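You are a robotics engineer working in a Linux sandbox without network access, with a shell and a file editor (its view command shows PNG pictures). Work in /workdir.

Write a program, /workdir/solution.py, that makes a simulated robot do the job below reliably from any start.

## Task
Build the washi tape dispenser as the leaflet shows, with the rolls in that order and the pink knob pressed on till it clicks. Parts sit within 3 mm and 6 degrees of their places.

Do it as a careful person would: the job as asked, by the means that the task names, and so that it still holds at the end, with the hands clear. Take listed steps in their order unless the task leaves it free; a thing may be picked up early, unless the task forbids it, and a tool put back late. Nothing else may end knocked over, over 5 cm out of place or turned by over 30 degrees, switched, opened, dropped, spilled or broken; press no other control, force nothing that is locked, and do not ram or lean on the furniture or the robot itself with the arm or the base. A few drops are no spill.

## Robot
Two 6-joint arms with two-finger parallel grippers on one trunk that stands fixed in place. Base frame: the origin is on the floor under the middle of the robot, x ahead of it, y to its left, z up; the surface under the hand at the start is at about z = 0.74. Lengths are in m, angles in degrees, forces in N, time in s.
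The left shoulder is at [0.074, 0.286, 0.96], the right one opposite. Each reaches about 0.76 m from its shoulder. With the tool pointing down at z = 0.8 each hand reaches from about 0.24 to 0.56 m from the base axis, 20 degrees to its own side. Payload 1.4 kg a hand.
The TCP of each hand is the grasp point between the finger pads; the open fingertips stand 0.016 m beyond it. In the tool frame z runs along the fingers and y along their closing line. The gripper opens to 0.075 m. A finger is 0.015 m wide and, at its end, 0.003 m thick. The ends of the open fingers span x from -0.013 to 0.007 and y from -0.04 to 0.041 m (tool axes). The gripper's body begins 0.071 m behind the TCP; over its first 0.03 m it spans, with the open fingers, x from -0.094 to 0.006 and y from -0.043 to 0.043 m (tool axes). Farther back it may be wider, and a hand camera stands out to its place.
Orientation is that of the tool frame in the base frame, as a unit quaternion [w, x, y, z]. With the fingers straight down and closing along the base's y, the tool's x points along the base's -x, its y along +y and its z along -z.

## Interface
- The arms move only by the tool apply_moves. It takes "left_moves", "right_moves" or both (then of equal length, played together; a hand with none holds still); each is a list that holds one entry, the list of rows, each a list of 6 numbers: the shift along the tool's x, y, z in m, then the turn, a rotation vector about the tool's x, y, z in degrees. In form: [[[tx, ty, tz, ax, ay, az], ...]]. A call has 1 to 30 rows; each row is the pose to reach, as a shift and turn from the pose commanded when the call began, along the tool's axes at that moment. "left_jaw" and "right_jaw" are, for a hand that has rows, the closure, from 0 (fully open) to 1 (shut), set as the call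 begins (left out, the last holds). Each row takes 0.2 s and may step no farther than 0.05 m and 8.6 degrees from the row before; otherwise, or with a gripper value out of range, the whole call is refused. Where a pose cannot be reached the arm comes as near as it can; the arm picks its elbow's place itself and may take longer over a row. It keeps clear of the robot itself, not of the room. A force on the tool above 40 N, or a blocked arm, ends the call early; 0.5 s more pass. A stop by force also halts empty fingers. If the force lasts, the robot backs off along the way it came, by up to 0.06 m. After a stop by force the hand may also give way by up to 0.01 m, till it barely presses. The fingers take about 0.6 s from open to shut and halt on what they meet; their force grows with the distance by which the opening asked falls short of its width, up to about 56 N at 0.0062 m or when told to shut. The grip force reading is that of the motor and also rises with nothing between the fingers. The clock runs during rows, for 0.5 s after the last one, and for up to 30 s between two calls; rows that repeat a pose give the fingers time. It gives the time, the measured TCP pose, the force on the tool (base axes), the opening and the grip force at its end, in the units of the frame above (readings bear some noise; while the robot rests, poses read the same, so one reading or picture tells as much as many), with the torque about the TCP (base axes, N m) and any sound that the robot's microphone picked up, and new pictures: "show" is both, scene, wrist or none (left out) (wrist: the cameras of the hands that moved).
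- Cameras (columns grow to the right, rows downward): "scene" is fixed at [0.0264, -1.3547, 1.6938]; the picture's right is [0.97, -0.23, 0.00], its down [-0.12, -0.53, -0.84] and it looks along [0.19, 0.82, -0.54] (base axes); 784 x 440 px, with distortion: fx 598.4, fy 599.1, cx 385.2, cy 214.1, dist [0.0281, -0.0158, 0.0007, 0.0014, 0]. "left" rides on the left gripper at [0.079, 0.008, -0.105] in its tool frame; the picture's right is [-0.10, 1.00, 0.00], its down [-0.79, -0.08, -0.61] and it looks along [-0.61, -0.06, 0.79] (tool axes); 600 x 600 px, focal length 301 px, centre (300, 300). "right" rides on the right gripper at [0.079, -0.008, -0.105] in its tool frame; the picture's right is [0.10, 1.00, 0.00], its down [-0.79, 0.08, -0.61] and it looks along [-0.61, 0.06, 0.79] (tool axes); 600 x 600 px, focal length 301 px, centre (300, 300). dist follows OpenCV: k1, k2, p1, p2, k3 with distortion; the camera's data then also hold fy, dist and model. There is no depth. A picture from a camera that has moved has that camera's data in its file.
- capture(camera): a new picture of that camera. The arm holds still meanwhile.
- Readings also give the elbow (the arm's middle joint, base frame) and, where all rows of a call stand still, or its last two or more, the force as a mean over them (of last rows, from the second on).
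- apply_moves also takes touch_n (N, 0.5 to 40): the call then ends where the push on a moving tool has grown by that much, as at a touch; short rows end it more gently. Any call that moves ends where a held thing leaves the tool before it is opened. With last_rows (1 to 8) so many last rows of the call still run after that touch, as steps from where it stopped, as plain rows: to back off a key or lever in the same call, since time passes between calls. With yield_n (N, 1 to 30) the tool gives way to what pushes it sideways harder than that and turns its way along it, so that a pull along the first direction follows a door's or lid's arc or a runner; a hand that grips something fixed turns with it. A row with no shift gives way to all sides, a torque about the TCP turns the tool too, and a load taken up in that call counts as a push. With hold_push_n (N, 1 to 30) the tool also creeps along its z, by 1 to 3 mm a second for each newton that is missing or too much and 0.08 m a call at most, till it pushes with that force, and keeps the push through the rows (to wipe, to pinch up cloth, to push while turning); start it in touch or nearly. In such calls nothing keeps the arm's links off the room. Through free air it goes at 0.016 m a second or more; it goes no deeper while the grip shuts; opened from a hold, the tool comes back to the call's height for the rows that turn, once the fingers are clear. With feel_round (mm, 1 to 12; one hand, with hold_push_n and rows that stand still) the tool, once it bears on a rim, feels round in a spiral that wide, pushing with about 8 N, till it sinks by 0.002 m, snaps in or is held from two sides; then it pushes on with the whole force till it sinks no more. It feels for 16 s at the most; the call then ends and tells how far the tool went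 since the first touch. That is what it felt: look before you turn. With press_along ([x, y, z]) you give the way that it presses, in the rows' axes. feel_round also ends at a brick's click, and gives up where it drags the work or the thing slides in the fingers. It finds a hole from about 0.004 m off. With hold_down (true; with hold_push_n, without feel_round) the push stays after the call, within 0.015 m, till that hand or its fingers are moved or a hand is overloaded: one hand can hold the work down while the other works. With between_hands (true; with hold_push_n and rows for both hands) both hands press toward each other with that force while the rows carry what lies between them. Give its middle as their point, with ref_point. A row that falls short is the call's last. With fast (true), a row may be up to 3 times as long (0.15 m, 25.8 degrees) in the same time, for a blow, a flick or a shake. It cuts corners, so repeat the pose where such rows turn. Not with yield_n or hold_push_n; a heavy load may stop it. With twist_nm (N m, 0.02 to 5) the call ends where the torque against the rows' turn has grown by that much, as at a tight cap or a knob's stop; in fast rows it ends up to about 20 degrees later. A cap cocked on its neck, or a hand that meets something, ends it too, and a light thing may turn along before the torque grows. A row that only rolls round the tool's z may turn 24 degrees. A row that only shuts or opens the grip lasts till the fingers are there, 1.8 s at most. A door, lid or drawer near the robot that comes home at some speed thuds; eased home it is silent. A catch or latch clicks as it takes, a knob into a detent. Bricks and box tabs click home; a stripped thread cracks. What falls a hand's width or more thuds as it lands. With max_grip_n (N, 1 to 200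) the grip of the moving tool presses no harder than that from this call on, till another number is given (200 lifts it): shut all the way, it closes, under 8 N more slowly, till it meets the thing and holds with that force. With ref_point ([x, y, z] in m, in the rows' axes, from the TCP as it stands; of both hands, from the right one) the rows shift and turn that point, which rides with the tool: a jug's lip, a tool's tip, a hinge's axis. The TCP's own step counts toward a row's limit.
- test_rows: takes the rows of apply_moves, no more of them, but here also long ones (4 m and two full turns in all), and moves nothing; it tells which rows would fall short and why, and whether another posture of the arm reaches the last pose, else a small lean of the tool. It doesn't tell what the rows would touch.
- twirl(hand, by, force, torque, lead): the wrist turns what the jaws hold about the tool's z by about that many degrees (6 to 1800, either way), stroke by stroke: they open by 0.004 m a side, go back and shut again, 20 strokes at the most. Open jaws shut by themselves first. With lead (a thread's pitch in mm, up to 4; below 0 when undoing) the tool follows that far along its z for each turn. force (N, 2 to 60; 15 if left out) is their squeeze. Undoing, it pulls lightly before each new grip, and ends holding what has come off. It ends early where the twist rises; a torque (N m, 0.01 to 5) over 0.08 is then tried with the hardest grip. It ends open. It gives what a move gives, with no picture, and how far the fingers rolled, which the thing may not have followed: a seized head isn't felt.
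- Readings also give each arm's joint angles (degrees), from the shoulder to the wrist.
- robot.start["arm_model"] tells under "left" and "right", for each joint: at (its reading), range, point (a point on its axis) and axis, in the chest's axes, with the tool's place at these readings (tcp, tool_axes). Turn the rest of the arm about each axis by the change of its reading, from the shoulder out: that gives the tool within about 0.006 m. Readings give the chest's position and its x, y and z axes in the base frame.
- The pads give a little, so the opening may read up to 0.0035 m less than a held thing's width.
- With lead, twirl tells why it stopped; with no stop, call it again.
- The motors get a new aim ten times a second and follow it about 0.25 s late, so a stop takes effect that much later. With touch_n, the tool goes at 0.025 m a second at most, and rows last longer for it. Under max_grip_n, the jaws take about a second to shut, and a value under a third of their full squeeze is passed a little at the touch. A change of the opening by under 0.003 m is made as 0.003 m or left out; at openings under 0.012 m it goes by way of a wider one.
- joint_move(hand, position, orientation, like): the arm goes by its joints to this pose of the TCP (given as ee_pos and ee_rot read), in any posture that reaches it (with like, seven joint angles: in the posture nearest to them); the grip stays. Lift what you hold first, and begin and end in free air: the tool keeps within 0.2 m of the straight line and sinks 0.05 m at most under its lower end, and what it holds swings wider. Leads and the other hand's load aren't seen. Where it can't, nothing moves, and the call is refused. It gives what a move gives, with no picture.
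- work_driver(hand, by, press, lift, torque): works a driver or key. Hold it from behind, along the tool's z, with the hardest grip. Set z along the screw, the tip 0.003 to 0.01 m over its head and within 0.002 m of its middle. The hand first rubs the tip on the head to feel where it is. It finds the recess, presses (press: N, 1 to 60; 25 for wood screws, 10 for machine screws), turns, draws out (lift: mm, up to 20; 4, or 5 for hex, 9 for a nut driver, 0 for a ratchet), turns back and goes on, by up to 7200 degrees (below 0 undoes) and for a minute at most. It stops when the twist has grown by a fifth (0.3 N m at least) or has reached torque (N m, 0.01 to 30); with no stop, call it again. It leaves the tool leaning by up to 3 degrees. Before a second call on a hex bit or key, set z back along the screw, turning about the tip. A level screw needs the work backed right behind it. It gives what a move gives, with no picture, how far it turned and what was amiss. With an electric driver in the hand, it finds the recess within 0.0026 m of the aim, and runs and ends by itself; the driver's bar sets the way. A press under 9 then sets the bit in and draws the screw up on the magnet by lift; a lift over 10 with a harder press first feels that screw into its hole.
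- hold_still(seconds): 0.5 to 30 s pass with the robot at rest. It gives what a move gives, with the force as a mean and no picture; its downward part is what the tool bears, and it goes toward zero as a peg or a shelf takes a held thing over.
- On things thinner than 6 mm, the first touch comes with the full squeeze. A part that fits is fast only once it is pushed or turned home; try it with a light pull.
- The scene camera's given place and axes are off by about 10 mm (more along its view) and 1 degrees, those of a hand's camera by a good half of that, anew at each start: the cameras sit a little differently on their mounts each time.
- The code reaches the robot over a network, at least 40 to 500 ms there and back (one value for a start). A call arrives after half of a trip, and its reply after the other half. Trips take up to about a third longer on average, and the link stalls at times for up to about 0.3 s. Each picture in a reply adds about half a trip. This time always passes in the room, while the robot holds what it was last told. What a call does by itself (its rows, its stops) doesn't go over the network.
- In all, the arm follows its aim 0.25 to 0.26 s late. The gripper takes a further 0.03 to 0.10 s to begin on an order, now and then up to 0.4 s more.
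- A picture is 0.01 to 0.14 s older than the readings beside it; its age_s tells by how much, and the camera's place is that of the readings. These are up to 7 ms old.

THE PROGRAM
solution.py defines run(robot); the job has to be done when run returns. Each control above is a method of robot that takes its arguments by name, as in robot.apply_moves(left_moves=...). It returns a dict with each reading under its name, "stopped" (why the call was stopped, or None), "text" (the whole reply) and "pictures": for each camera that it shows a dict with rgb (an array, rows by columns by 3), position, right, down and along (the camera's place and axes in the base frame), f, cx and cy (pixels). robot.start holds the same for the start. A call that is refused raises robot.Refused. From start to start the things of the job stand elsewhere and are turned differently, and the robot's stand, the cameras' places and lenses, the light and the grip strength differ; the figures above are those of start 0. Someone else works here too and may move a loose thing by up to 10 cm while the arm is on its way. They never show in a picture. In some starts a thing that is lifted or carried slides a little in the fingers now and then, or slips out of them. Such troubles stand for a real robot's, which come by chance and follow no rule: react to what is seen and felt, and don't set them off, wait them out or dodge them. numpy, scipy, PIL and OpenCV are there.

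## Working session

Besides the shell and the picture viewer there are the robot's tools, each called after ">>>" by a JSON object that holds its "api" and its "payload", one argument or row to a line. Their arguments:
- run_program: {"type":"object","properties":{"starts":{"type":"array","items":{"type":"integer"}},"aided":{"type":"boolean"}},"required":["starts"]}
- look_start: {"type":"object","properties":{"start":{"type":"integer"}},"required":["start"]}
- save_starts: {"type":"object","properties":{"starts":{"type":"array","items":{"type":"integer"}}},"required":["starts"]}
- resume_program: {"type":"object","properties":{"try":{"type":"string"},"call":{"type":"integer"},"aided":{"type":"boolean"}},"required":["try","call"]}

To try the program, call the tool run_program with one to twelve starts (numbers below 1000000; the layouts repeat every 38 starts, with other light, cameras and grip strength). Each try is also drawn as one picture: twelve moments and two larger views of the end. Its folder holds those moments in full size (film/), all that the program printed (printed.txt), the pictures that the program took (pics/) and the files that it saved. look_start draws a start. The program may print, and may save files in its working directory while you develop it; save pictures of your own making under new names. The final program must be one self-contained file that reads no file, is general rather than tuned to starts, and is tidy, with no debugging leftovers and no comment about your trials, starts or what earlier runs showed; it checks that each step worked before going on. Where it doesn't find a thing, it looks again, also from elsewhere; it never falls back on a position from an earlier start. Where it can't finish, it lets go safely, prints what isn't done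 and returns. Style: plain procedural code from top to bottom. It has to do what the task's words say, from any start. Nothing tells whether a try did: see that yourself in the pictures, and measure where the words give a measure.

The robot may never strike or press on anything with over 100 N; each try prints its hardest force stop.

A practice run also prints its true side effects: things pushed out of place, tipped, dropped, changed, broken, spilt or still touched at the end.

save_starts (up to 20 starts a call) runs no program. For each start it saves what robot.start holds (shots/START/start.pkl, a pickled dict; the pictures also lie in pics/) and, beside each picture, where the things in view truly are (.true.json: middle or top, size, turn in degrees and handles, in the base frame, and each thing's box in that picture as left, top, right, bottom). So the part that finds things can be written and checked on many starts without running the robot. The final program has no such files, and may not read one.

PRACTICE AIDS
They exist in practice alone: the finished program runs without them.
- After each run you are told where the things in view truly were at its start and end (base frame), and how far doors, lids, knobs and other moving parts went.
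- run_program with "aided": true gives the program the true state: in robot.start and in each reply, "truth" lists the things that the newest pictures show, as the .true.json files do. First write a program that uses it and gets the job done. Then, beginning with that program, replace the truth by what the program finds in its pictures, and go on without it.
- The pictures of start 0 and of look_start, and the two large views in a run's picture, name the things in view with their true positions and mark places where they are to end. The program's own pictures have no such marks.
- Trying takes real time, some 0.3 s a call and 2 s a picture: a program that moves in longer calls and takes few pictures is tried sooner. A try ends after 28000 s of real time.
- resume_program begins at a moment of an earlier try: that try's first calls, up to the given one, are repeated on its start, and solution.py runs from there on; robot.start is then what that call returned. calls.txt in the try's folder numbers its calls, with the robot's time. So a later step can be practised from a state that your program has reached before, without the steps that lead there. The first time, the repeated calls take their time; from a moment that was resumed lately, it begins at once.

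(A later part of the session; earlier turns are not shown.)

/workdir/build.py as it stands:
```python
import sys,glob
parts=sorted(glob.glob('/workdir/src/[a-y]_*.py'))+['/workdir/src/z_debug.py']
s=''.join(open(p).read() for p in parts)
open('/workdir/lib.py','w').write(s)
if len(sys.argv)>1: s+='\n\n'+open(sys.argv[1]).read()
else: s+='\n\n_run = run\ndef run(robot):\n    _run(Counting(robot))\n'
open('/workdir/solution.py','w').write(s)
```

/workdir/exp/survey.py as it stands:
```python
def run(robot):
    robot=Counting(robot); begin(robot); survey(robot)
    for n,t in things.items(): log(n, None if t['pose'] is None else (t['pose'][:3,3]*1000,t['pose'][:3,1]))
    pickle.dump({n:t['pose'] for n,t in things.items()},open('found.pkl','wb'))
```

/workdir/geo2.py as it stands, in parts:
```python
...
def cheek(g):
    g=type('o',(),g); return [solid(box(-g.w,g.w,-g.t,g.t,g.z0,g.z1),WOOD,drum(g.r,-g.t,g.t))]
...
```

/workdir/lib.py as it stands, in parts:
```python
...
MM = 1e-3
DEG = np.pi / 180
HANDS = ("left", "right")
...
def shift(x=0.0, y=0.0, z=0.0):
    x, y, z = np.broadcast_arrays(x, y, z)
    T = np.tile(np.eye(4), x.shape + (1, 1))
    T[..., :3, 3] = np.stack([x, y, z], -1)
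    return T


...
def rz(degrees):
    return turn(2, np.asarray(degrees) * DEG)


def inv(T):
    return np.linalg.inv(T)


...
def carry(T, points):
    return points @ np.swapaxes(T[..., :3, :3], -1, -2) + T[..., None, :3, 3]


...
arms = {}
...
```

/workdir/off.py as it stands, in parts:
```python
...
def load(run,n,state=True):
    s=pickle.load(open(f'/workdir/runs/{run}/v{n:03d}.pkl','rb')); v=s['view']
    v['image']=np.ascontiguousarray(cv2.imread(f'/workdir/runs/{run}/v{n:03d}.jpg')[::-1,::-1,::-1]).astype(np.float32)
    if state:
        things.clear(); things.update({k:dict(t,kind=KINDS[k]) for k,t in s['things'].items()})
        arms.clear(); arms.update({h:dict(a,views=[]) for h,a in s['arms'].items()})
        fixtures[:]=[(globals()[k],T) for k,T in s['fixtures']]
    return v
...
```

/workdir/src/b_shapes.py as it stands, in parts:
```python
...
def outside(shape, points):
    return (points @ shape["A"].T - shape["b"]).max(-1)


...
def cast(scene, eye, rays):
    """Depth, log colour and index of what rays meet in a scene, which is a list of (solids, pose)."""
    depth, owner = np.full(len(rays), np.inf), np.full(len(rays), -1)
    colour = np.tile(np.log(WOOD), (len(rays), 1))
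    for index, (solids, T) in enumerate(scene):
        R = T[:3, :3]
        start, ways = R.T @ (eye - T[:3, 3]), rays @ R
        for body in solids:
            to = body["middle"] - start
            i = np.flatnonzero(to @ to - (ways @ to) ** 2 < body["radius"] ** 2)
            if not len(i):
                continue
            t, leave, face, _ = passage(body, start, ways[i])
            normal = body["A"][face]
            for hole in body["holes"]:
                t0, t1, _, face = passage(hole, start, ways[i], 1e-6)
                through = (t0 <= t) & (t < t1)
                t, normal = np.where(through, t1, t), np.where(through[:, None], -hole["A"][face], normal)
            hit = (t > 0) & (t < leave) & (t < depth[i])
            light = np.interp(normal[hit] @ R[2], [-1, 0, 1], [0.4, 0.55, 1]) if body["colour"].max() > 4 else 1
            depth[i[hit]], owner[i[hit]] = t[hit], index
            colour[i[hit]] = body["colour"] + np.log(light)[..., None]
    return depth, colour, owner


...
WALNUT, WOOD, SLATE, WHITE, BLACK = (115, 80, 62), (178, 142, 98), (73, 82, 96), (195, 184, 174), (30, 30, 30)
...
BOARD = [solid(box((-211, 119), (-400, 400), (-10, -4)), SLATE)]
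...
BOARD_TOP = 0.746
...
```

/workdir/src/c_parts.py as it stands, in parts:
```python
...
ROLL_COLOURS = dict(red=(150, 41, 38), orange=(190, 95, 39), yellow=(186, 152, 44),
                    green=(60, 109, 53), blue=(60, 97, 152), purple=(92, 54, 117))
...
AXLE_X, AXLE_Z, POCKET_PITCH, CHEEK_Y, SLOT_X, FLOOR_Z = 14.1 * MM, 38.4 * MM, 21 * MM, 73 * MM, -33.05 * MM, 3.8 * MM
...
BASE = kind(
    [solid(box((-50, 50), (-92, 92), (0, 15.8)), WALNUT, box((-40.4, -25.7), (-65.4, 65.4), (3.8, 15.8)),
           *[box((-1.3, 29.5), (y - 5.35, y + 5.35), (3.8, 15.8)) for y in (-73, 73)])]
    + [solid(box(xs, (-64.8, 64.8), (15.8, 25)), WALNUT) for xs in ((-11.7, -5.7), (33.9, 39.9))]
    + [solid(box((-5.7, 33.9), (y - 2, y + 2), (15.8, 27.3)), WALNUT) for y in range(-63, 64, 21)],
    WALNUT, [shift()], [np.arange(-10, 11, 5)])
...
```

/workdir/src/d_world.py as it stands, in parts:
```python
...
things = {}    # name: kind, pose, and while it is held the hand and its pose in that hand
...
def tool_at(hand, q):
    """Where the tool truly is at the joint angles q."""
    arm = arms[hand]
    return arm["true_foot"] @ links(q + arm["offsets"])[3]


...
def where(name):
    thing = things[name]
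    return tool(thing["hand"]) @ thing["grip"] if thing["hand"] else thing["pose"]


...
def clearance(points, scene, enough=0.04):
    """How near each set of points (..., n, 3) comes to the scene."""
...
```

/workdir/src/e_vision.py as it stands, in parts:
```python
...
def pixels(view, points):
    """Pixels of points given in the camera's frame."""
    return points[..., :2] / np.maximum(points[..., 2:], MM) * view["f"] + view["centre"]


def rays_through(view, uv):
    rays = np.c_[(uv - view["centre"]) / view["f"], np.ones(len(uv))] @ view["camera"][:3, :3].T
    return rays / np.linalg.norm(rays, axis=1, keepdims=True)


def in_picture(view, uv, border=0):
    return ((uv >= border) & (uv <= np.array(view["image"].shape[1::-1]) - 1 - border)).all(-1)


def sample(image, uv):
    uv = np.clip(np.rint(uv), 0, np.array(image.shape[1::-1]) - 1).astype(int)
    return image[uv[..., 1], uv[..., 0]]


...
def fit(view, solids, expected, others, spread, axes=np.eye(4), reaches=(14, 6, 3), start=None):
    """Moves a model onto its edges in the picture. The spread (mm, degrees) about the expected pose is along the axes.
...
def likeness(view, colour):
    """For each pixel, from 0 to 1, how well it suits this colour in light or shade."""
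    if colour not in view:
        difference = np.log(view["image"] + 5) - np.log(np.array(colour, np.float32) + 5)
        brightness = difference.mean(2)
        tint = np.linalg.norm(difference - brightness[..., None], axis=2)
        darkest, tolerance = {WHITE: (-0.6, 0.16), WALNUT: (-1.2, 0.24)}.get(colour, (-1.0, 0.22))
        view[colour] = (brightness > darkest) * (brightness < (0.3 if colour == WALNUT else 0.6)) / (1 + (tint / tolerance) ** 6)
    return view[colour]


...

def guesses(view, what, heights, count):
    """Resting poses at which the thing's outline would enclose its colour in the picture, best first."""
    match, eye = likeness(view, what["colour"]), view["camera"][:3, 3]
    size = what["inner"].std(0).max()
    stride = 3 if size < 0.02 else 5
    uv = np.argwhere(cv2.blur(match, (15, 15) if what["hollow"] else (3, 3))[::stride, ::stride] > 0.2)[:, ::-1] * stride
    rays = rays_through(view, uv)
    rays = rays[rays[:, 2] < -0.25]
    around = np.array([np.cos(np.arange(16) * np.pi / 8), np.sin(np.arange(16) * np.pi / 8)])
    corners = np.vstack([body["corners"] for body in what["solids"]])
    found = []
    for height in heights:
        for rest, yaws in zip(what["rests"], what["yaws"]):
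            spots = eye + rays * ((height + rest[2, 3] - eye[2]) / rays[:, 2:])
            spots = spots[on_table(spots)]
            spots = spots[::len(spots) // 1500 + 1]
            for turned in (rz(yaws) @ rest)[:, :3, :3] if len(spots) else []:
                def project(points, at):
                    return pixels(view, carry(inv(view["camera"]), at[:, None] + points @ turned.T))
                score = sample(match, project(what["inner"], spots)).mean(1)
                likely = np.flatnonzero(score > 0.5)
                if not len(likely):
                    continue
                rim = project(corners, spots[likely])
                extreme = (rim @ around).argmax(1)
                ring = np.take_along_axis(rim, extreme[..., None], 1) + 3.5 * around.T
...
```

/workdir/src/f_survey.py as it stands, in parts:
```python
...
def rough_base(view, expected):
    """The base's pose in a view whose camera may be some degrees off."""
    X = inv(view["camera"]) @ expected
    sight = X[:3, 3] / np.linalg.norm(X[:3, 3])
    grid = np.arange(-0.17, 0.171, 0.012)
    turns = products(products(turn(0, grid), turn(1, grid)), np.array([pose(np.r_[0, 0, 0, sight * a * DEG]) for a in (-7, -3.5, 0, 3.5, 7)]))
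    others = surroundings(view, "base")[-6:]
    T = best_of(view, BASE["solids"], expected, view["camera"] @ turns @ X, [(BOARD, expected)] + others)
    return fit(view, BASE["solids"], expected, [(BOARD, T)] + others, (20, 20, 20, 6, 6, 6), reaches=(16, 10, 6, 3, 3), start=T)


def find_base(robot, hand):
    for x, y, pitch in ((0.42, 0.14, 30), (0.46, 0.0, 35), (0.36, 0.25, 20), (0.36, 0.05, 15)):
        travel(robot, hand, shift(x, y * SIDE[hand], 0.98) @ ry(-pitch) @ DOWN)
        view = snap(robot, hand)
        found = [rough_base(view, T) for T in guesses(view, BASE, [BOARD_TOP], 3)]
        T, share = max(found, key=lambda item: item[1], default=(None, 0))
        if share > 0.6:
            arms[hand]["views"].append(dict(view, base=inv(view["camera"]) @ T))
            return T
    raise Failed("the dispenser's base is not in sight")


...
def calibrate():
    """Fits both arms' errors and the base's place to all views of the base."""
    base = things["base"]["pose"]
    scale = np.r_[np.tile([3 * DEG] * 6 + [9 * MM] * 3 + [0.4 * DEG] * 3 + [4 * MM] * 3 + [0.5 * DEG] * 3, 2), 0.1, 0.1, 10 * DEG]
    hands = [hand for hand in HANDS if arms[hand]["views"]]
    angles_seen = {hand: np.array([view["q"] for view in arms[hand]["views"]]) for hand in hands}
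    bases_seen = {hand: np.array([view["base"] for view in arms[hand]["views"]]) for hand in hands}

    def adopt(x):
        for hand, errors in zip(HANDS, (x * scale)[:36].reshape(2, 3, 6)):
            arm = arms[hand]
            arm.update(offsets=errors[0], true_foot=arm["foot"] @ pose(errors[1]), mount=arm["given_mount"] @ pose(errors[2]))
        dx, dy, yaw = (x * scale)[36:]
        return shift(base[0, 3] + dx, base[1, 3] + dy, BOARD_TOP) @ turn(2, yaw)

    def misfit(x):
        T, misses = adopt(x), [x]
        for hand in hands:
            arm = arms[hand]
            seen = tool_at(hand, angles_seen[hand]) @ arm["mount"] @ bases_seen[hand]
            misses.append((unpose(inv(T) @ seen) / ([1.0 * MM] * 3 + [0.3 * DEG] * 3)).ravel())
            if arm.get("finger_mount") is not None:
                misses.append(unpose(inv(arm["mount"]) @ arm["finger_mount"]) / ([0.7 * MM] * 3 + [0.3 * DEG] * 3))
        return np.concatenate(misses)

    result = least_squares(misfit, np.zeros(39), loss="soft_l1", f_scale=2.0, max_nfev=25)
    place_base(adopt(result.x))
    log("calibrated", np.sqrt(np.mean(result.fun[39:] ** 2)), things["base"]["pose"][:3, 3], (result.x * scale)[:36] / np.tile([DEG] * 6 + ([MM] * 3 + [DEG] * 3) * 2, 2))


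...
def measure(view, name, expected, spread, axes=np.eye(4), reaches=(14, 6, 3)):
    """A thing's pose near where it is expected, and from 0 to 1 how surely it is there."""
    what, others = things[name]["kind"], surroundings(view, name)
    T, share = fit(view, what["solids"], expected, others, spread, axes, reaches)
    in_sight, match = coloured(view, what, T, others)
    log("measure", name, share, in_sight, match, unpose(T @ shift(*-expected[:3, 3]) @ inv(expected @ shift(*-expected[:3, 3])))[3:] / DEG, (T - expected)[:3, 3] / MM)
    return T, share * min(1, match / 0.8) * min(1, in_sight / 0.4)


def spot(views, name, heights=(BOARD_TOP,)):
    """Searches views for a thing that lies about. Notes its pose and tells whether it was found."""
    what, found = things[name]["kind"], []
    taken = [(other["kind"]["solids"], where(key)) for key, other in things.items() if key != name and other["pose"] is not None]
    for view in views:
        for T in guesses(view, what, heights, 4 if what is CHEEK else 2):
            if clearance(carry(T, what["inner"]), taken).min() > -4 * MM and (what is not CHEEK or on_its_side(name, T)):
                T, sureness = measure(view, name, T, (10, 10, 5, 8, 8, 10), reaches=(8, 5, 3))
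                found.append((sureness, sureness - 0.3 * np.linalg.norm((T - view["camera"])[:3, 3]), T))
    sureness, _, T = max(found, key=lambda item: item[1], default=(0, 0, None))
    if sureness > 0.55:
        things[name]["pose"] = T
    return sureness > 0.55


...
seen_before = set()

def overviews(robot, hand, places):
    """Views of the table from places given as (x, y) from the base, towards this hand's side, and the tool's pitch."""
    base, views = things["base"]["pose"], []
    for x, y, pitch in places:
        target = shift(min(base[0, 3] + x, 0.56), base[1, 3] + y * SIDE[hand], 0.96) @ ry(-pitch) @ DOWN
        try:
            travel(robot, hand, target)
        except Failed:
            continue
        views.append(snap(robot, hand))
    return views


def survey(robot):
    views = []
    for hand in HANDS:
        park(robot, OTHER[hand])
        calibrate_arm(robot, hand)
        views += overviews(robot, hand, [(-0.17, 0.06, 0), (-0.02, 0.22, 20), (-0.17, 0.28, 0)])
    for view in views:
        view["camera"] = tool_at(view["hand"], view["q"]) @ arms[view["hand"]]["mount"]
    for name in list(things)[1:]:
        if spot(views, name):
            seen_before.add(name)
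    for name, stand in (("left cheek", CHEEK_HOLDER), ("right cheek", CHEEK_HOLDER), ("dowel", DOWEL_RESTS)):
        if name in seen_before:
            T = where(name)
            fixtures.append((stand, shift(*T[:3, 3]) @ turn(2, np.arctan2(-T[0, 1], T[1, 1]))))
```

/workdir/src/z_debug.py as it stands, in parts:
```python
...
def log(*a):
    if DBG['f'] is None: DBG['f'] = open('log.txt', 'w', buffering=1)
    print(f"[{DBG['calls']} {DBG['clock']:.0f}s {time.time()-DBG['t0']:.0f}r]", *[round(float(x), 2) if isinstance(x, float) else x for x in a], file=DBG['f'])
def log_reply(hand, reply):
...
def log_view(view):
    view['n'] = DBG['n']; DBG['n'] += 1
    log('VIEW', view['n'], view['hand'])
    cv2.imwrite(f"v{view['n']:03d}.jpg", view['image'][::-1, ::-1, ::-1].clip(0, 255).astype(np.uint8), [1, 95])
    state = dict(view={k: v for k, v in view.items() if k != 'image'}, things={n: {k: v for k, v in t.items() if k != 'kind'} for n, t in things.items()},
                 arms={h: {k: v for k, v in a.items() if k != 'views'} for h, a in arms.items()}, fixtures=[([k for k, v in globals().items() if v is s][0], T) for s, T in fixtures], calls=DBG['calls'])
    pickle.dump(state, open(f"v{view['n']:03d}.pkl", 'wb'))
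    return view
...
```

View /workdir/v/m.jpg

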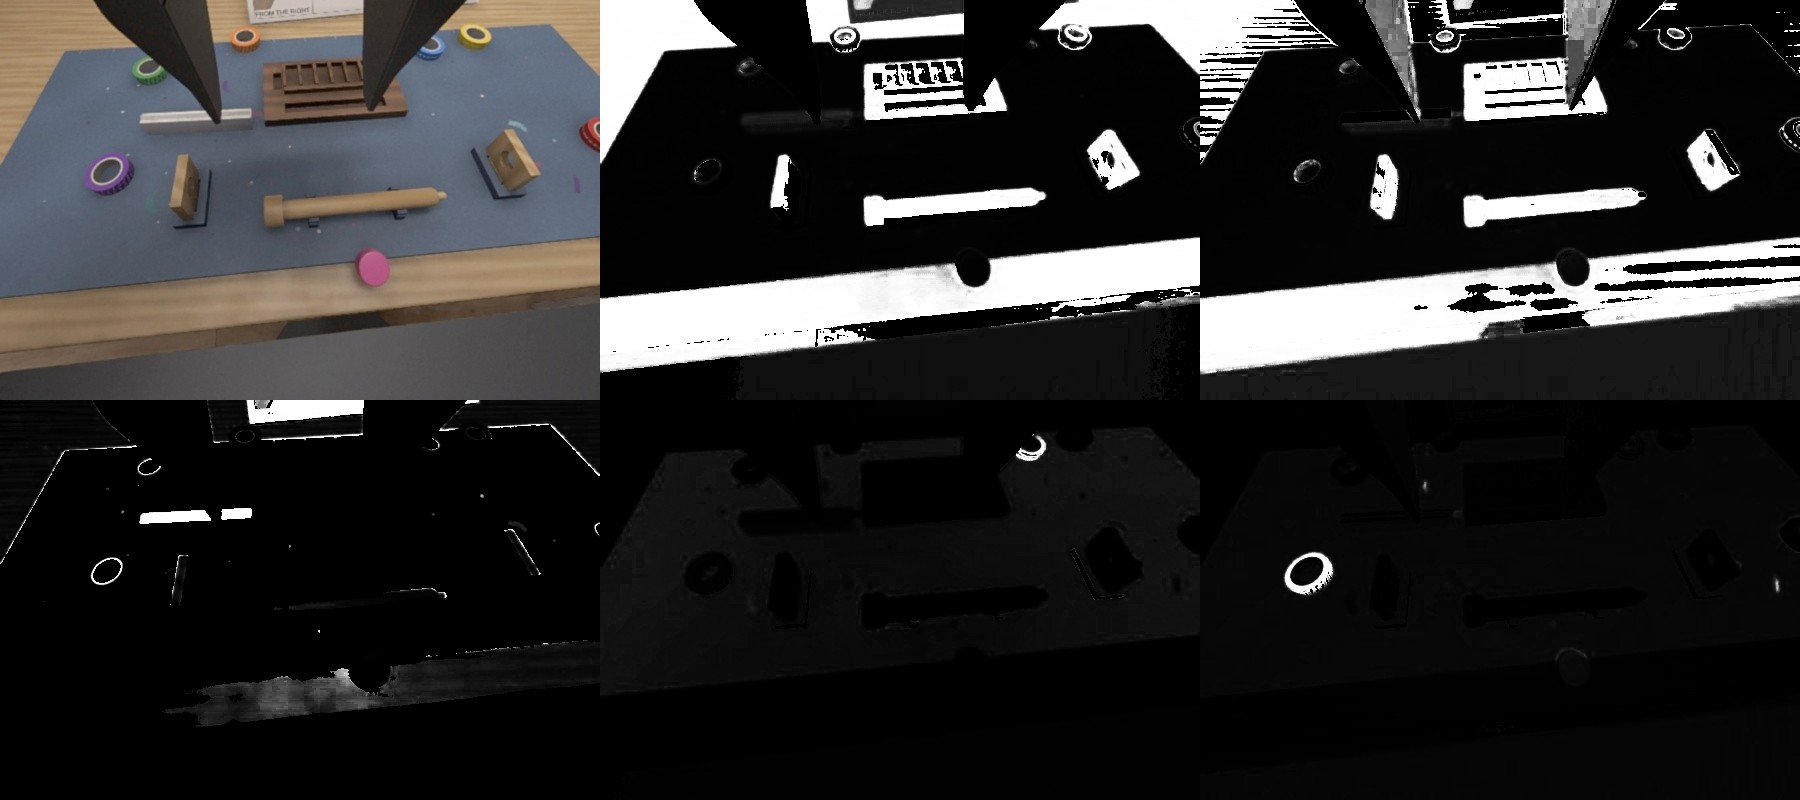

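```bash
cd /workdir && python3 - <<'EOF'
p='src/e_vision.py'; s=open(p).read()
i=s.index('def guesses(')
s=s[:i]+'''def guesses(view, what, rest, yaws, count):
    """Scores and poses, best first, at which the outline of a resting thing would enclose its colour in the picture."""
    match, eye = likeness(view, what["colour"]), view["camera"][:3, 3]
    size = what["inner"].std(0).max()
    stride = 3 if size < 0.04 else 4
    uv = np.argwhere(cv2.blur(match, (21, 21) if what["hollow"] else (3, 3))[::stride, ::stride] > 0.1)[:, ::-1] * stride
    rays = rays_through(view, uv)
    rays = rays[rays[:, 2] < -0.25]
    spots = eye + rays * ((rest[2, 3] - eye[2]) / rays[:, 2:])
    spots = spots[may_lie(what, spots)]
    spots = spots[::len(spots) // 4000 + 1]
    around = np.array([np.cos(np.arange(16) * np.pi / 8), np.sin(np.arange(16) * np.pi / 8)])
    corners = np.vstack([body["corners"] for body in what["solids"]])
    to_camera, found, chosen = inv(view["camera"]), [], []
    centres = carry(to_camera, spots)[:, None]
    for turned in rz(yaws) @ rest:
        R = to_camera[:3, :3] @ turned[:3, :3]
        score = sample(match, pixels(view, centres + what["inner"] @ R.T)).mean(1)
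        likely = np.flatnonzero(score > 0.45)
        rim = pixels(view, centres[likely] + corners @ R.T)
        ring = np.take_along_axis(rim, (rim @ around).argmax(1)[..., None], 1) + 3.5 * around.T
        score = score[likely] - 0.8 * np.where(in_picture(view, ring), sample(match, ring), 0.5).mean(1)
        found += [(score[k], shift(*(spots[likely[k]] - turned[:3, 3])) @ turned) for k in np.argsort(-score)[:30]]
    for score, T in sorted(found, key=lambda item: -item[0]):
        if score > 0.35 and len(chosen) < count and all(np.linalg.norm((T - U)[:3, 3]) > 2 * size for _, U in chosen):
            chosen.append((score, T))
    return chosen


def may_lie(what, spots):
    """Whether a thing may be at these points: in front of the leaflet, and on the board if it looks like the table."""
    x, y = spots[:, 0], spots[:, 1]
    base = things["base"]["pose"]
    if base is None:
        return (x > 0.3) & (x < 0.72) & (abs(y) < 0.35)
    if what["colour"] == WOOD:
        return outside(BOARD[0], carry(inv(base), spots) * [1, 1, 0]) < 5 * MM
    return (x > 0.15) & (x < base[0, 3] + 0.13) & (abs(y - base[1, 3]) < 0.55)
'''
s=s.replace('''{WHITE: (-0.6, 0.16), WALNUT: (-1.2, 0.24)}.get(colour, (-1.0, 0.22))''','''{WHITE: (-0.85, 0.16), WOOD: (-1.6, 0.24)}.get(colour, (-1.2, 0.23))''')
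open(p,'w').write(s)
p='src/b_shapes.py'; s=open(p).read()
s=s.replace("[0.4, 0.55, 1]","[0.35, 0.48, 1]")
open(p,'w').write(s)
p='src/f_survey.py'; s=open(p).read()
s=s.replace('''    return fit(view, BASE["solids"], expected, [(BOARD, T)] + others, (20, 20, 20, 6, 6, 6), reaches=(16, 10, 6, 3, 3), start=T)
''','''    found = []
    for pockets in (0, 1, -1):
        start = T @ shift(y=pockets * POCKET_PITCH)
        found.append(fit(view, BASE["solids"], expected, [(BOARD, start)] + others, (20, 20, 20, 6, 6, 6), reaches=(16, 10, 6, 3, 3), start=start))
        if found[-1][1] > 0.93:
            break
    return max(found, key=lambda item: item[1])
''')
s=s.replace("((0.42, 0.14, 30), (0.46, 0.0, 35), (0.36, 0.25, 20), (0.36, 0.05, 15))","((0.38, 0.06, 18), (0.46, 0.0, 25), (0.36, 0.2, 15), (0.3, -0.03, 10))")
s=s.replace('''for T in guesses(view, BASE, [BOARD_TOP], 3)]
        T, share = max(found, key=lambda item: item[1], default=(None, 0))
        if share > 0.6:''','''for _, T in guesses(view, BASE, shift(z=BOARD_TOP), BASE["yaws"][0], 2)]
        T, share = max(found, key=lambda item: item[1], default=(None, 0))
        log("first base view", share)
        if share > 0.8:''')
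s=s.replace('''        if share > 0.6:
            arm["views"]''','''        if share > 0.8:
            arm["views"]''')
i=s.index('def spot('); j=s.index('def overviews')
s=s[:i]+'''def spot(views, name, heights=(0,)):
    """Searches views for a thing that lies about. Notes its pose and tells whether it was found."""
    what, best, best_pose = things[name]["kind"], 0.55, None
    taken = [(other["kind"]["solids"], where(key)) for key, other in things.items() if key != name and other["pose"] is not None]
    for height in heights:
        for rest, yaws in zip(what["rests"], what["yaws"]):
            found = [(score - 0.5 * np.linalg.norm((T - view["camera"])[:3, 3]), view, T) for view in views
                     for score, T in guesses(view, what, shift(z=BOARD_TOP + height) @ rest, yaws, 4 if what["colour"] == WOOD else 2)
                     if clearance(carry(T, what["inner"]), taken).min() > -4 * MM]
            for _, view, T in sorted(found, key=lambda item: -item[0])[:5]:
                T, sureness = measure(view, name, T, (10, 10, 4, 10, 10, 10), reaches=(8, 5, 3))
                if sureness > best:
                    best, best_pose = sureness, T
                if best > 0.85:
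                    break
            if best > 0.75:
                break
    log("spot", name, best, None if best_pose is None else best_pose[:3, 3] / MM)
    if best_pose is not None:
        things[name]["pose"] = best_pose
    return best_pose is not None


'''+s[j:]
s=s.replace('''        if spot(views, name):
            seen_before.add(name)
''','''        spot(views, name)
    cheeks = [things[hand + " cheek"] for hand in HANDS]
    if all(cheek["pose"] is not None for cheek in cheeks) and cheeks[0]["pose"][1, 3] < cheeks[1]["pose"][1, 3]:
        cheeks[0]["pose"], cheeks[1]["pose"] = cheeks[1]["pose"], cheeks[0]["pose"]
''').replace("if name in seen_before:",'if things[name]["pose"] is not None:')
s=s.replace('''things["base"]["pose"][:3, 3], (result.x * scale)[:36] / np.tile([DEG] * 6 + ([MM] * 3 + [DEG] * 3) * 2, 2))''','''things["base"]["pose"][:3, 3] / MM)''')
s=s.replace('min(1, match / 0.8)','min(1, match / 0.7)')
open(p,'w').write(s)
p='src/z_debug.py'; s=open(p).read()
s=s.replace("isinstance(x, float)","isinstance(x, (float, np.floating))").replace("if k != 'views'} for h","if k != 'views'} for h")
open(p,'w').write(s)
EOF
cat >> exp/survey.py <<'EOF'
    pickle.dump({h:[{k:v[k] for k in('q','base','n')} for v in a['views']] for h,a in arms.items()},open('cal.pkl','wb'))
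EOF
python3 build.py exp/survey.py && python3 -c "import solution"
```

```text
(no output)
```

>>> {"api": "run_program", "payload": {
  "starts": [0,6,7,14,29,18]
}}

```text
start 0: the program ran to its end; ended at 86 s after 44 calls; force stops 0; side effects: none; picture: runs/010_start0/film.png
truly, at the start (base frame, m): dispenser cheek middle [0.29, 0.2, 0.773], turned -90.0 degrees; dispenser cheek middle [0.29, -0.14, 0.773], turned -90.0 degrees; patterned roll middle [0.322, -0.294, 0.753], turned 170.0 degrees; patterned roll middle [0.538, 0.149, 0.753], turned 106.0 degrees; patterned roll middle [0.514, -0.215, 0.753], turned -54.0 degrees; patterned roll middle [0.483, 0.283, 0.753], turned -63.0 degrees; patterned roll middle [0.497, -0.133, 0.753], turned -130.0 degrees; patterned roll middle [0.325, 0.295, 0.753], turned 110.0 degrees; dowel middle [0.263, 0.031, 0.767], turned 0.0 degrees; tear bar middle [0.382, 0.202, 0.762], turned 88.0 degrees; end knob middle [0.208, 0.025, 0.753], turned 154.0 degrees; taping board middle [0.38, 0.03, 0.751], turned -90.0 degrees; dispenser base middle [0.426, 0.03, 0.76], turned -90.0 degrees; tape dispenser leaflet middle [0.699, -0.06, 0.873], turned -86.0 degrees
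truly, at the end (base frame, m): dispenser cheek middle [0.29, 0.2, 0.773], turned -90.0 degrees; dispenser cheek middle [0.29, -0.14, 0.773], turned -90.0 degrees; patterned roll middle [0.322, -0.294, 0.753], turned 170.0 degrees; patterned roll middle [0.538, 0.149, 0.753], turned 106.0 degrees; patterned roll middle [0.514, -0.215, 0.753], turned -54.0 degrees; patterned roll middle [0.483, 0.283, 0.753], turned -63.0 degrees; patterned roll middle [0.497, -0.133, 0.753], turned -130.0 degrees; patterned roll middle [0.325, 0.295, 0.753], turned 110.0 degrees; dowel middle [0.263, 0.031, 0.767], turned 0.0 degrees; tear bar middle [0.382, 0.202, 0.762], turned 88.0 degrees; end knob middle [0.208, 0.025, 0.753], turned 154.0 degrees; taping board middle [0.38, 0.03, 0.751], turned -90.0 degrees; dispenser base middle [0.426, 0.03, 0.76], turned -90.0 degrees

start 6: the program ran to its end; ended at 64 s after 44 calls; force stops 0; side effects: none; picture: runs/010_start6/film.png
truly, at the start (base frame, m): dispenser cheek middle [0.29, 0.15, 0.773], turned -90.0 degrees; dispenser cheek middle [0.29, -0.19, 0.773], turned -90.0 degrees; patterned roll middle [0.463, -0.35, 0.753], turned -159.0 degrees; patterned roll middle [0.496, 0.136, 0.753], turned -124.0 degrees; patterned roll middle [0.354, -0.262, 0.753], turned -111.0 degrees; patterned roll middle [0.502, 0.322, 0.753], turned -45.0 degrees; patterned roll middle [0.523, -0.154, 0.753], turned -111.0 degrees; patterned roll middle [0.241, 0.214, 0.753], turned -170.0 degrees; dowel middle [0.263, -0.019, 0.767], turned 0.0 degrees; tear bar middle [0.192, 0.006, 0.747], turned -91.0 degrees; end knob middle [0.235, -0.181, 0.755], turned -90.0 degrees; taping board middle [0.38, -0.02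, 0.751], turned -90.0 degrees; dispenser base middle [0.426, -0.02, 0.76], turned -90.0 degrees
truly, at the end (base frame, m): dispenser cheek middle [0.29, 0.15, 0.773], turned -90.0 degrees; dispenser cheek middle [0.29, -0.19, 0.773], turned -90.0 degrees; patterned roll middle [0.463, -0.35, 0.753], turned -159.0 degrees; patterned roll middle [0.496, 0.136, 0.753], turned -124.0 degrees; patterned roll middle [0.354, -0.262, 0.753], turned -111.0 degrees; patterned roll middle [0.502, 0.322, 0.753], turned -45.0 degrees; patterned roll middle [0.523, -0.154, 0.753], turned -111.0 degrees; patterned roll middle [0.241, 0.214, 0.753], turned -170.0 degrees; dowel middle [0.263, -0.019, 0.767], turned 0.0 degrees; tear bar middle [0.192, 0.006, 0.747], turned -91.0 degrees; end knob middle [0.235, -0.181, 0.755], turned -90.0 degrees; taping board middle [0.38, -0.02, 0.751], turned -90.0 degrees; dispenser base middle [0.426, -0.02, 0.76], turned -90.0 degrees

start 7: the program ran to its end; ended at 64 s after 44 calls; force stops 0; side effects: none; picture: runs/010_start7/film.png
truly, at the start (base frame, m): dispenser cheek middle [0.39, 0.1, 0.773], turned -90.0 degrees; dispenser cheek middle [0.39, -0.24, 0.773], turned -90.0 degrees; patterned roll middle [0.372, -0.403, 0.753], turned -40.0 degrees; patterned roll middle [0.442, 0.281, 0.753], turned 93.0 degrees; patterned roll middle [0.559, -0.408, 0.753], turned -22.0 degrees; patterned roll middle [0.567, 0.089, 0.753], turned 48.0 degrees; patterned roll middle [0.638, -0.24, 0.753], turned -29.0 degrees; patterned roll middle [0.573, 0.164, 0.753], turned 177.0 degrees; dowel middle [0.363, -0.069, 0.767], turned 0.0 degrees; tear bar middle [0.281, -0.192, 0.748], turned -109.0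 degrees; end knob middle [0.57, -0.239, 0.755], turned 57.0 degrees; taping board middle [0.48, -0.07, 0.751], turned -90.0 degrees; dispenser base middle [0.526, -0.07, 0.76], turned -90.0 degrees
truly, at the end (base frame, m): dispenser cheek middle [0.39, 0.1, 0.773], turned -90.0 degrees; dispenser cheek middle [0.39, -0.24, 0.773], turned -90.0 degrees; patterned roll middle [0.372, -0.403, 0.753], turned -40.0 degrees; patterned roll middle [0.442, 0.281, 0.753], turned 93.0 degrees; patterned roll middle [0.559, -0.408, 0.753], turned -22.0 degrees; patterned roll middle [0.567, 0.089, 0.753], turned 48.0 degrees; patterned roll middle [0.638, -0.24, 0.753], turned -29.0 degrees; patterned roll middle [0.573, 0.164, 0.753], turned 177.0 degrees; dowel middle [0.363, -0.069, 0.767], turned 0.0 degrees; tear bar middle [0.281, -0.192, 0.748], turned -109.0 degrees; end knob middle [0.57, -0.239, 0.755], turned 57.0 degrees; taping board middle [0.48, -0.07, 0.751], turned -90.0 degrees; dispenser base middle [0.526, -0.07, 0.76], turned -90.0 degrees

start 14: the program ran to its end; ended at 62 s after 40 calls; force stops 0; side effects: none; picture: runs/010_start14/film.png
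truly, at the start (base frame, m): dispenser cheek middle [0.44, 0.3, 0.773], turned -90.0 degrees; dispenser cheek middle [0.44, -0.04, 0.773], turned -90.0 degrees; patterned roll middle [0.639, -0.199, 0.753], turned 79.0 degrees; patterned roll middle [0.533, 0.302, 0.753], turned 135.0 degrees; patterned roll middle [0.642, -0.075, 0.753], turned -154.0 degrees; patterned roll middle [0.678, 0.308, 0.753], turned -160.0 degrees; patterned roll middle [0.512, -0.069, 0.753], turned -94.0 degrees; patterned roll middle [0.4, 0.378, 0.753], turned -132.0 degrees; dowel middle [0.413, 0.131, 0.767], turned 0.0 degrees; tear bar middle [0.485, 0.19, 0.762], turned 95.0 degrees; end knob middle [0.36, 0.165, 0.754], turned 161.0 degrees; taping board middle [0.53, 0.13, 0.751], turned -90.0 degrees; dispenser base middle [0.576, 0.13, 0.76], turned -90.0 degrees
truly, at the end (base frame, m): dispenser cheek middle [0.44, 0.3, 0.773], turned -90.0 degrees; dispenser cheek middle [0.44, -0.04, 0.773], turned -90.0 degrees; patterned roll middle [0.639, -0.199, 0.753], turned 79.0 degrees; patterned roll middle [0.533, 0.302, 0.753], turned 135.0 degrees; patterned roll middle [0.642, -0.075, 0.753], turned -154.0 degrees; patterned roll middle [0.678, 0.308, 0.753], turned -160.0 degrees; patterned roll middle [0.512, -0.069, 0.753], turned -94.0 degrees; patterned roll middle [0.4, 0.378, 0.753], turned -132.0 degrees; dowel middle [0.413, 0.131, 0.767], turned 0.0 degrees; tear bar middle [0.485, 0.19, 0.762], turned 95.0 degrees; end knob middle [0.36, 0.165, 0.754], turned 161.0 degrees; taping board middle [0.53, 0.13, 0.751], turned -90.0 degrees; dispenser base middle [0.576, 0.13, 0.76], turned -90.0 degrees

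start 29: the program ran to its end; ended at 61 s after 40 calls; force stops 0; side effects: none; picture: runs/010_start29/film.png
truly, at the start (base frame, m): dispenser cheek middle [0.49, 0.15, 0.773], turned -90.0 degrees; dispenser cheek middle [0.49, -0.19, 0.773], turned -90.0 degrees; patterned roll middle [0.412, -0.317, 0.753], turned 129.0 degrees; patterned roll middle [0.466, 0.27, 0.753], turned 161.0 degrees; patterned roll middle [0.564, -0.228, 0.753], turned -139.0 degrees; patterned roll middle [0.735, 0.254, 0.753], turned -8.0 degrees; patterned roll middle [0.525, 0.075, 0.753], turned -116.0 degrees; patterned roll middle [0.616, 0.283, 0.753], turned 131.0 degrees; dowel middle [0.463, -0.019, 0.767], turned 0.0 degrees; tear bar middle [0.737, 0.083, 0.762], turned -71.0 degrees; end knob middle [0.547, -0.374, 0.755], turned 162.0 degrees
truly, at the end (base frame, m): dispenser cheek middle [0.49, 0.15, 0.773], turned -90.0 degrees; dispenser cheek middle [0.49, -0.19, 0.773], turned -90.0 degrees; patterned roll middle [0.412, -0.317, 0.753], turned 129.0 degrees; patterned roll middle [0.466, 0.27, 0.753], turned 161.0 degrees; patterned roll middle [0.564, -0.228, 0.753], turned -139.0 degrees; patterned roll middle [0.735, 0.254, 0.753], turned -8.0 degrees; patterned roll middle [0.525, 0.075, 0.753], turned -116.0 degrees; patterned roll middle [0.616, 0.283, 0.753], turned 131.0 degrees; dowel middle [0.463, -0.019, 0.767], turned 0.0 degrees; tear bar middle [0.737, 0.083, 0.762], turned -71.0 degrees; end knob middle [0.547, -0.374, 0.755], turned 162.0 degrees; taping board middle [0.58, -0.02, 0.751], turned -90.0 degrees; dispenser base middle [0.626, -0.02, 0.76], turned -90.0 degrees

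start 18: the program ran to its end; ended at 72 s after 44 calls; force stops 0; side effects: none; picture: runs/010_start18/film.png
truly, at the start (base frame, m): dispenser cheek middle [0.34, 0.25, 0.773], turned -90.0 degrees; dispenser cheek middle [0.34, -0.09, 0.773], turned -90.0 degrees; patterned roll middle [0.589, -0.138, 0.753], turned -1.0 degrees; patterned roll middle [0.58, 0.38, 0.753], turned -106.0 degrees; patterned roll middle [0.477, -0.249, 0.753], turned -151.0 degrees; patterned roll middle [0.565, 0.125, 0.753], turned -169.0 degrees; patterned roll middle [0.361, -0.25, 0.753], turned 87.0 degrees; patterned roll middle [0.3, 0.302, 0.753], turned -99.0 degrees; dowel middle [0.313, 0.081, 0.767], turned 0.0 degrees; tear bar middle [0.404, 0.303, 0.762], turned 93.0 degrees; end knob middle [0.261, -0.183, 0.754], turned 48.0 degrees; taping board middle [0.43, 0.08, 0.751], turned -90.0 degrees; dispenser base middle [0.476, 0.08, 0.76], turned -90.0 degrees
truly, at the end (base frame, m): dispenser cheek middle [0.34, 0.25, 0.773], turned -90.0 degrees; dispenser cheek middle [0.34, -0.09, 0.773], turned -90.0 degrees; patterned roll middle [0.589, -0.138, 0.753], turned -1.0 degrees; patterned roll middle [0.58, 0.38, 0.753], turned -106.0 degrees; patterned roll middle [0.477, -0.249, 0.753], turned -151.0 degrees; patterned roll middle [0.565, 0.125, 0.753], turned -169.0 degrees; patterned roll middle [0.361, -0.25, 0.753], turned 87.0 degrees; patterned roll middle [0.3, 0.302, 0.753], turned -99.0 degrees; dowel middle [0.313, 0.081, 0.767], turned 0.0 degrees; tear bar middle [0.404, 0.303, 0.762], turned 93.0 degrees; end knob middle [0.261, -0.183, 0.754], turned 48.0 degrees; taping board middle [0.43, 0.08, 0.751], turned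 -90.0 degrees; dispenser base middle [0.476, 0.08, 0.76], turned -90.0 degrees
```

```bash
cd /workdir; cat > /tmp/t.py <<'EOF'
import pickle,numpy as np,re,sys,glob
np.set_printoptions(precision=1,suppress=True,linewidth=170)
L=pickle.load(open('layouts.pkl','rb'))
for d in sorted(glob.glob(f'runs/{sys.argv[1]}_start*')):
    s=int(d.split('start')[1])%38; F=pickle.load(open(d+'/found.pkl','rb')); t=open(d+'/log.txt').read()
    print(d,'views',re.findall(r'base view (\S+)',t),'mount',re.findall(r'mount \w+ (\S+)',t),'rms',re.findall(r'calibrated (\S+)',t)[-1])
    sure=dict(re.findall(r'spot (\D+) (\S+)',t)); out=[]
    for n,T in F.items():
        if T is None: out.append(f'{n}:MISSING'); continue
        e=min((T[:3,3]-x['centre'] for x in L[s]),key=np.linalg.norm)*1000
        out.append(f"{n}:{sure.get(n,'')}({e[0]:.0f},{e[1]:.0f},{e[2]:.0f})")
    print('   ',' '.join(out))
EOF
python3 /tmp/t.py 010
```

```text
runs/010_start0 views ['0.99', '0.91', '0.99', '1.0', '1.0', '1.0', '1.0', '1.0', '0.99', '0.99', '1.0', '0.99', '0.99', '1.0'] mount ['1.0', '1.0'] rms 0.59
    base:(-6,5,-14) dowel:0.92(-8,2,-1) left cheek:0.84(-9,4,4) right cheek:0.83(-5,2,5) bar:0.91(-8,7,-3) knob:0.93(-9,6,1) red:MISSING orange:0.89(-6,8,-2) yellow:MISSING green:0.98(-11,8,-1) blue:0.86(-8,4,0) purple:0.98(-11,3,-1)
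runs/010_start14 views ['0.98', '1.0', '1.0', '0.93', '1.0', '0.97', '1.0', '0.95', '1.0', '0.89', '0.99', '0.97', '0.99', '1.0'] mount ['1.0', '1.0'] rms 0.63
    base:(0,4,-14) dowel:0.88(-3,2,-0) left cheek:0.87(-3,3,5) right cheek:0.82(-0,2,5) bar:MISSING knob:0.91(-4,4,-2) red:MISSING orange:MISSING yellow:MISSING green:0.97(-2,6,0) blue:0.98(-0,3,-1) purple:0.97(-5,3,-0)
runs/010_start18 views ['0.93', '0.95', '0.99', '0.98', '1.0', '0.99', '1.0', '1.0', '0.98', '0.99', '0.99', '0.98', '1.0', '1.0'] mount ['1.0', '1.0'] rms 0.64
    base:(5,-7,-14) dowel:0.88(3,-6,0) left cheek:0.84(7,-4,5) right cheek:0.82(3,-5,5) bar:0.61(12,-4,-9) knob:0.95(1,-3,-1) red:0.8(3,-9,0) orange:0.71(12,-3,-1) yellow:0.78(-1,-7,-0) green:0.98(6,-8,-0) blue:0.99(-0,-4,-1) purple:0.99(7,-2,2)
runs/010_start29 views ['0.96', '1.0', '1.0', '0.99', '0.98', '1.0', '1.0', '0.96', '1.0', '1.0', '0.99', '0.99', '1.0', '1.0'] mount ['1.0', '1.0'] rms 0.75
    base:(100,-105,-7) dowel:1.0(-4,-8,1) left cheek:0.86(1,-8,5) right cheek:0.83(-8,-7,5) bar:0.85(-1,-13,-3) knob:1.0(-7,-11,-0) red:MISSING orange:MISSING yellow:MISSING green:0.94(3,-12,-1) blue:0.91(-1,-8,-1) purple:0.92(3,-9,-1)
runs/010_start6 views ['1.0', '1.0', '0.98', '0.99', '1.0', '0.99', '1.0', '0.99', '0.99', '0.99', '1.0', '1.0', '1.0', '0.99'] mount ['1.0', '1.0'] rms 0.57
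    base:(-4,-5,-14) dowel:0.9(-7,-4,1) left cheek:0.94(-3,-4,5) right cheek:0.82(-8,-5,5) bar:1.0(-4,-3,-0) knob:1.0(-7,-5,-1) red:MISSING orange:MISSING yellow:0.89(-10,-6,1) green:0.97(-2,-4,-0) blue:0.98(-6,-7,-0) purple:0.96(-5,-2,-1)
runs/010_start7 views ['1.0', '1.0', '1.0', '0.99', '0.99', '1.0', '0.99', '0.99', '1.0', '1.0', '0.98', '1.0', '0.98', '1.0'] mount ['1.0', '1.0'] rms 2.6
    base:(-6,-2,-14) dowel:0.87(-10,-5,3) left cheek:0.82(-5,-2,6) right cheek:0.81(-9,-2,5) bar:0.74(-8,-6,2) knob:1.0(-9,-6,-2) red:MISSING orange:0.95(-6,-2,-2) yellow:0.64(-12,-1,-2) green:0.98(-4,-1,0) blue:0.91(-10,-6,-1) purple:1.0(-6,-2,0)
```

```bash
cd /workdir && cat > /tmp/t.py <<'EOF'
exec(open('/workdir/off.py').read())
import glob
L=pickle.load(open('layouts.pkl','rb'))
for d in sorted(glob.glob('runs/010_start*')):
    run=d[5:]; s=int(d.split('start')[1]); n=len(glob.glob(d+'/v*.pkl')); out={}
    rolls=[t for t in L[s] if t['name']=='patterned roll']
    vs=[load(run,k) for k in range(n)]; B=things['base']['pose'][:3,3]; Bt=np.array([t['centre'] for t in L[s] if t['name']=='dowel'][0])+[.163,-.001,0]
    for v in vs:
        v['camera']=tool_at(v['hand'],v['q'])@arms[v['hand']]['mount']
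    for name,t in zip(ROLL_COLOURS,rolls):
        c=np.array(t['centre'])+[*(B-Bt)[:2],0.0075]; cols=[]
        for v in vs:
            uv=pixels(v,carry(inv(v['camera']),c[None]))[0]
            if in_picture(v,uv,30) and uv[1]<270 and np.linalg.norm(c-v['camera'][:3,3])<0.45:
                P=v['image'][int(uv[1])-25:int(uv[1])+25,int(uv[0])-25:int(uv[0])+25].reshape(-1,3); w=np.ptp(P,axis=1); cols.append(np.median(P[w>np.percentile(w,93)],0))
        if cols: out[name]=np.median(cols,0).round().astype(int).tolist()
    print(s,out)
EOF
python3 /tmp/t.py; grep -E "calibrated|base view|TEXT" runs/010_start7/log.txt | cut -c1-100 | tr '\n' ';'; grep -E "measure (red|orange|yellow)" runs/010_start14/log.txt | head
```

```text
0 {'red': [116, 37, 34], 'orange': [203, 112, 60], 'yellow': [200, 164, 57], 'green': [62, 107, 54], 'blue': [78, 115, 168], 'purple': [80, 49, 106]}
14 {'orange': [183, 104, 58], 'yellow': [231, 183, 87], 'green': [178, 135, 96], 'blue': [74, 104, 162], 'purple': [90, 50, 118]}
18 {'red': [180, 66, 56], 'orange': [179, 92, 42], 'yellow': [203, 161, 44], 'green': [194, 151, 103], 'blue': [61, 96, 152], 'purple': [78, 44, 96]}
29 {'red': [156, 46, 48], 'orange': [196, 98, 41], 'yellow': [208, 174, 70], 'green': [186, 145, 98], 'blue': [75, 117, 180], 'purple': [81, 47, 103]}
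6 {'red': [130, 37, 30], 'orange': [206, 112, 57], 'yellow': [201, 165, 57], 'green': [70, 123, 58], 'blue': [138, 152, 119], 'purple': [98, 56, 122]}
7 {'red': [137, 39, 33], 'orange': [160, 80, 34], 'yellow': [177, 143, 37], 'green': [151, 133, 79], 'blue': [138, 120, 156], 'purple': [81, 50, 100]}
[5 6s 5r] first base view 1.0;[5 6s 5r] calibrated 0.04 [522.53 -67.81 746.  ];[7 10s 8r] base view 1.0;[7 10s 8r] calibrated 0.34 [527.87 -80.49 746.  ];[9 13s 11r] base view 1.0;[9 13s 11r] calibrated 0.43 [527.04 -74.55 746.  ];[11 15s 13r] base view 0.99;[11 15s 13r] calibrated 0.6 [523.06 -70.87 746.  ];[13 18s 15r] base view 0.99;[13 18s 15r] calibrated 0.61 [522.95 -71.09 746.  ];[15 22s 18r] base view 1.0;[15 22s 19r] calibrated 0.61 [522.67 -70.64 746.  ];[17 25s 22r] base view 0.99;[17 25s 22r] calibrated 0.59 [522.83 -71.04 746.  ];[17 25s 22r] calibrated 0.68 [523.78 -71.78 746.  ];[26 37s 31r] first base view 0.99;[26 37s 32r] calibrated 0.64 [516.62 -76.73 746.  ];[28 41s 34r] base view 1.0;[28 41s 35r] calibrated 0.62 [518.86 -74.9  746.  ];[30 44s 37r] base view 1.0;[30 44s 38r] calibrated 0.6 [517.62 -77.05 746.  ];[32 47s 40r] base view 0.98;[32 47s 41r] calibrated 0.6 [517.28 -76.88 746.  ];[34 50s 44r] base view 1.0;[34 50s 44r] calibrated 0.59 [517.06 -76.99 746.  ];[36 53s 47r] base view 0.98;[36 53s 47r] calibrated 1.93 [522.65 -68.27 746.  ];[38 56s 50r] base view 1.0;[38 56s 51r] calibrated 2.57 [520.78 -71.59 746.  ];[38 56s 51r] calibrated 2.6 [520.5 -72.1 746. ];
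```

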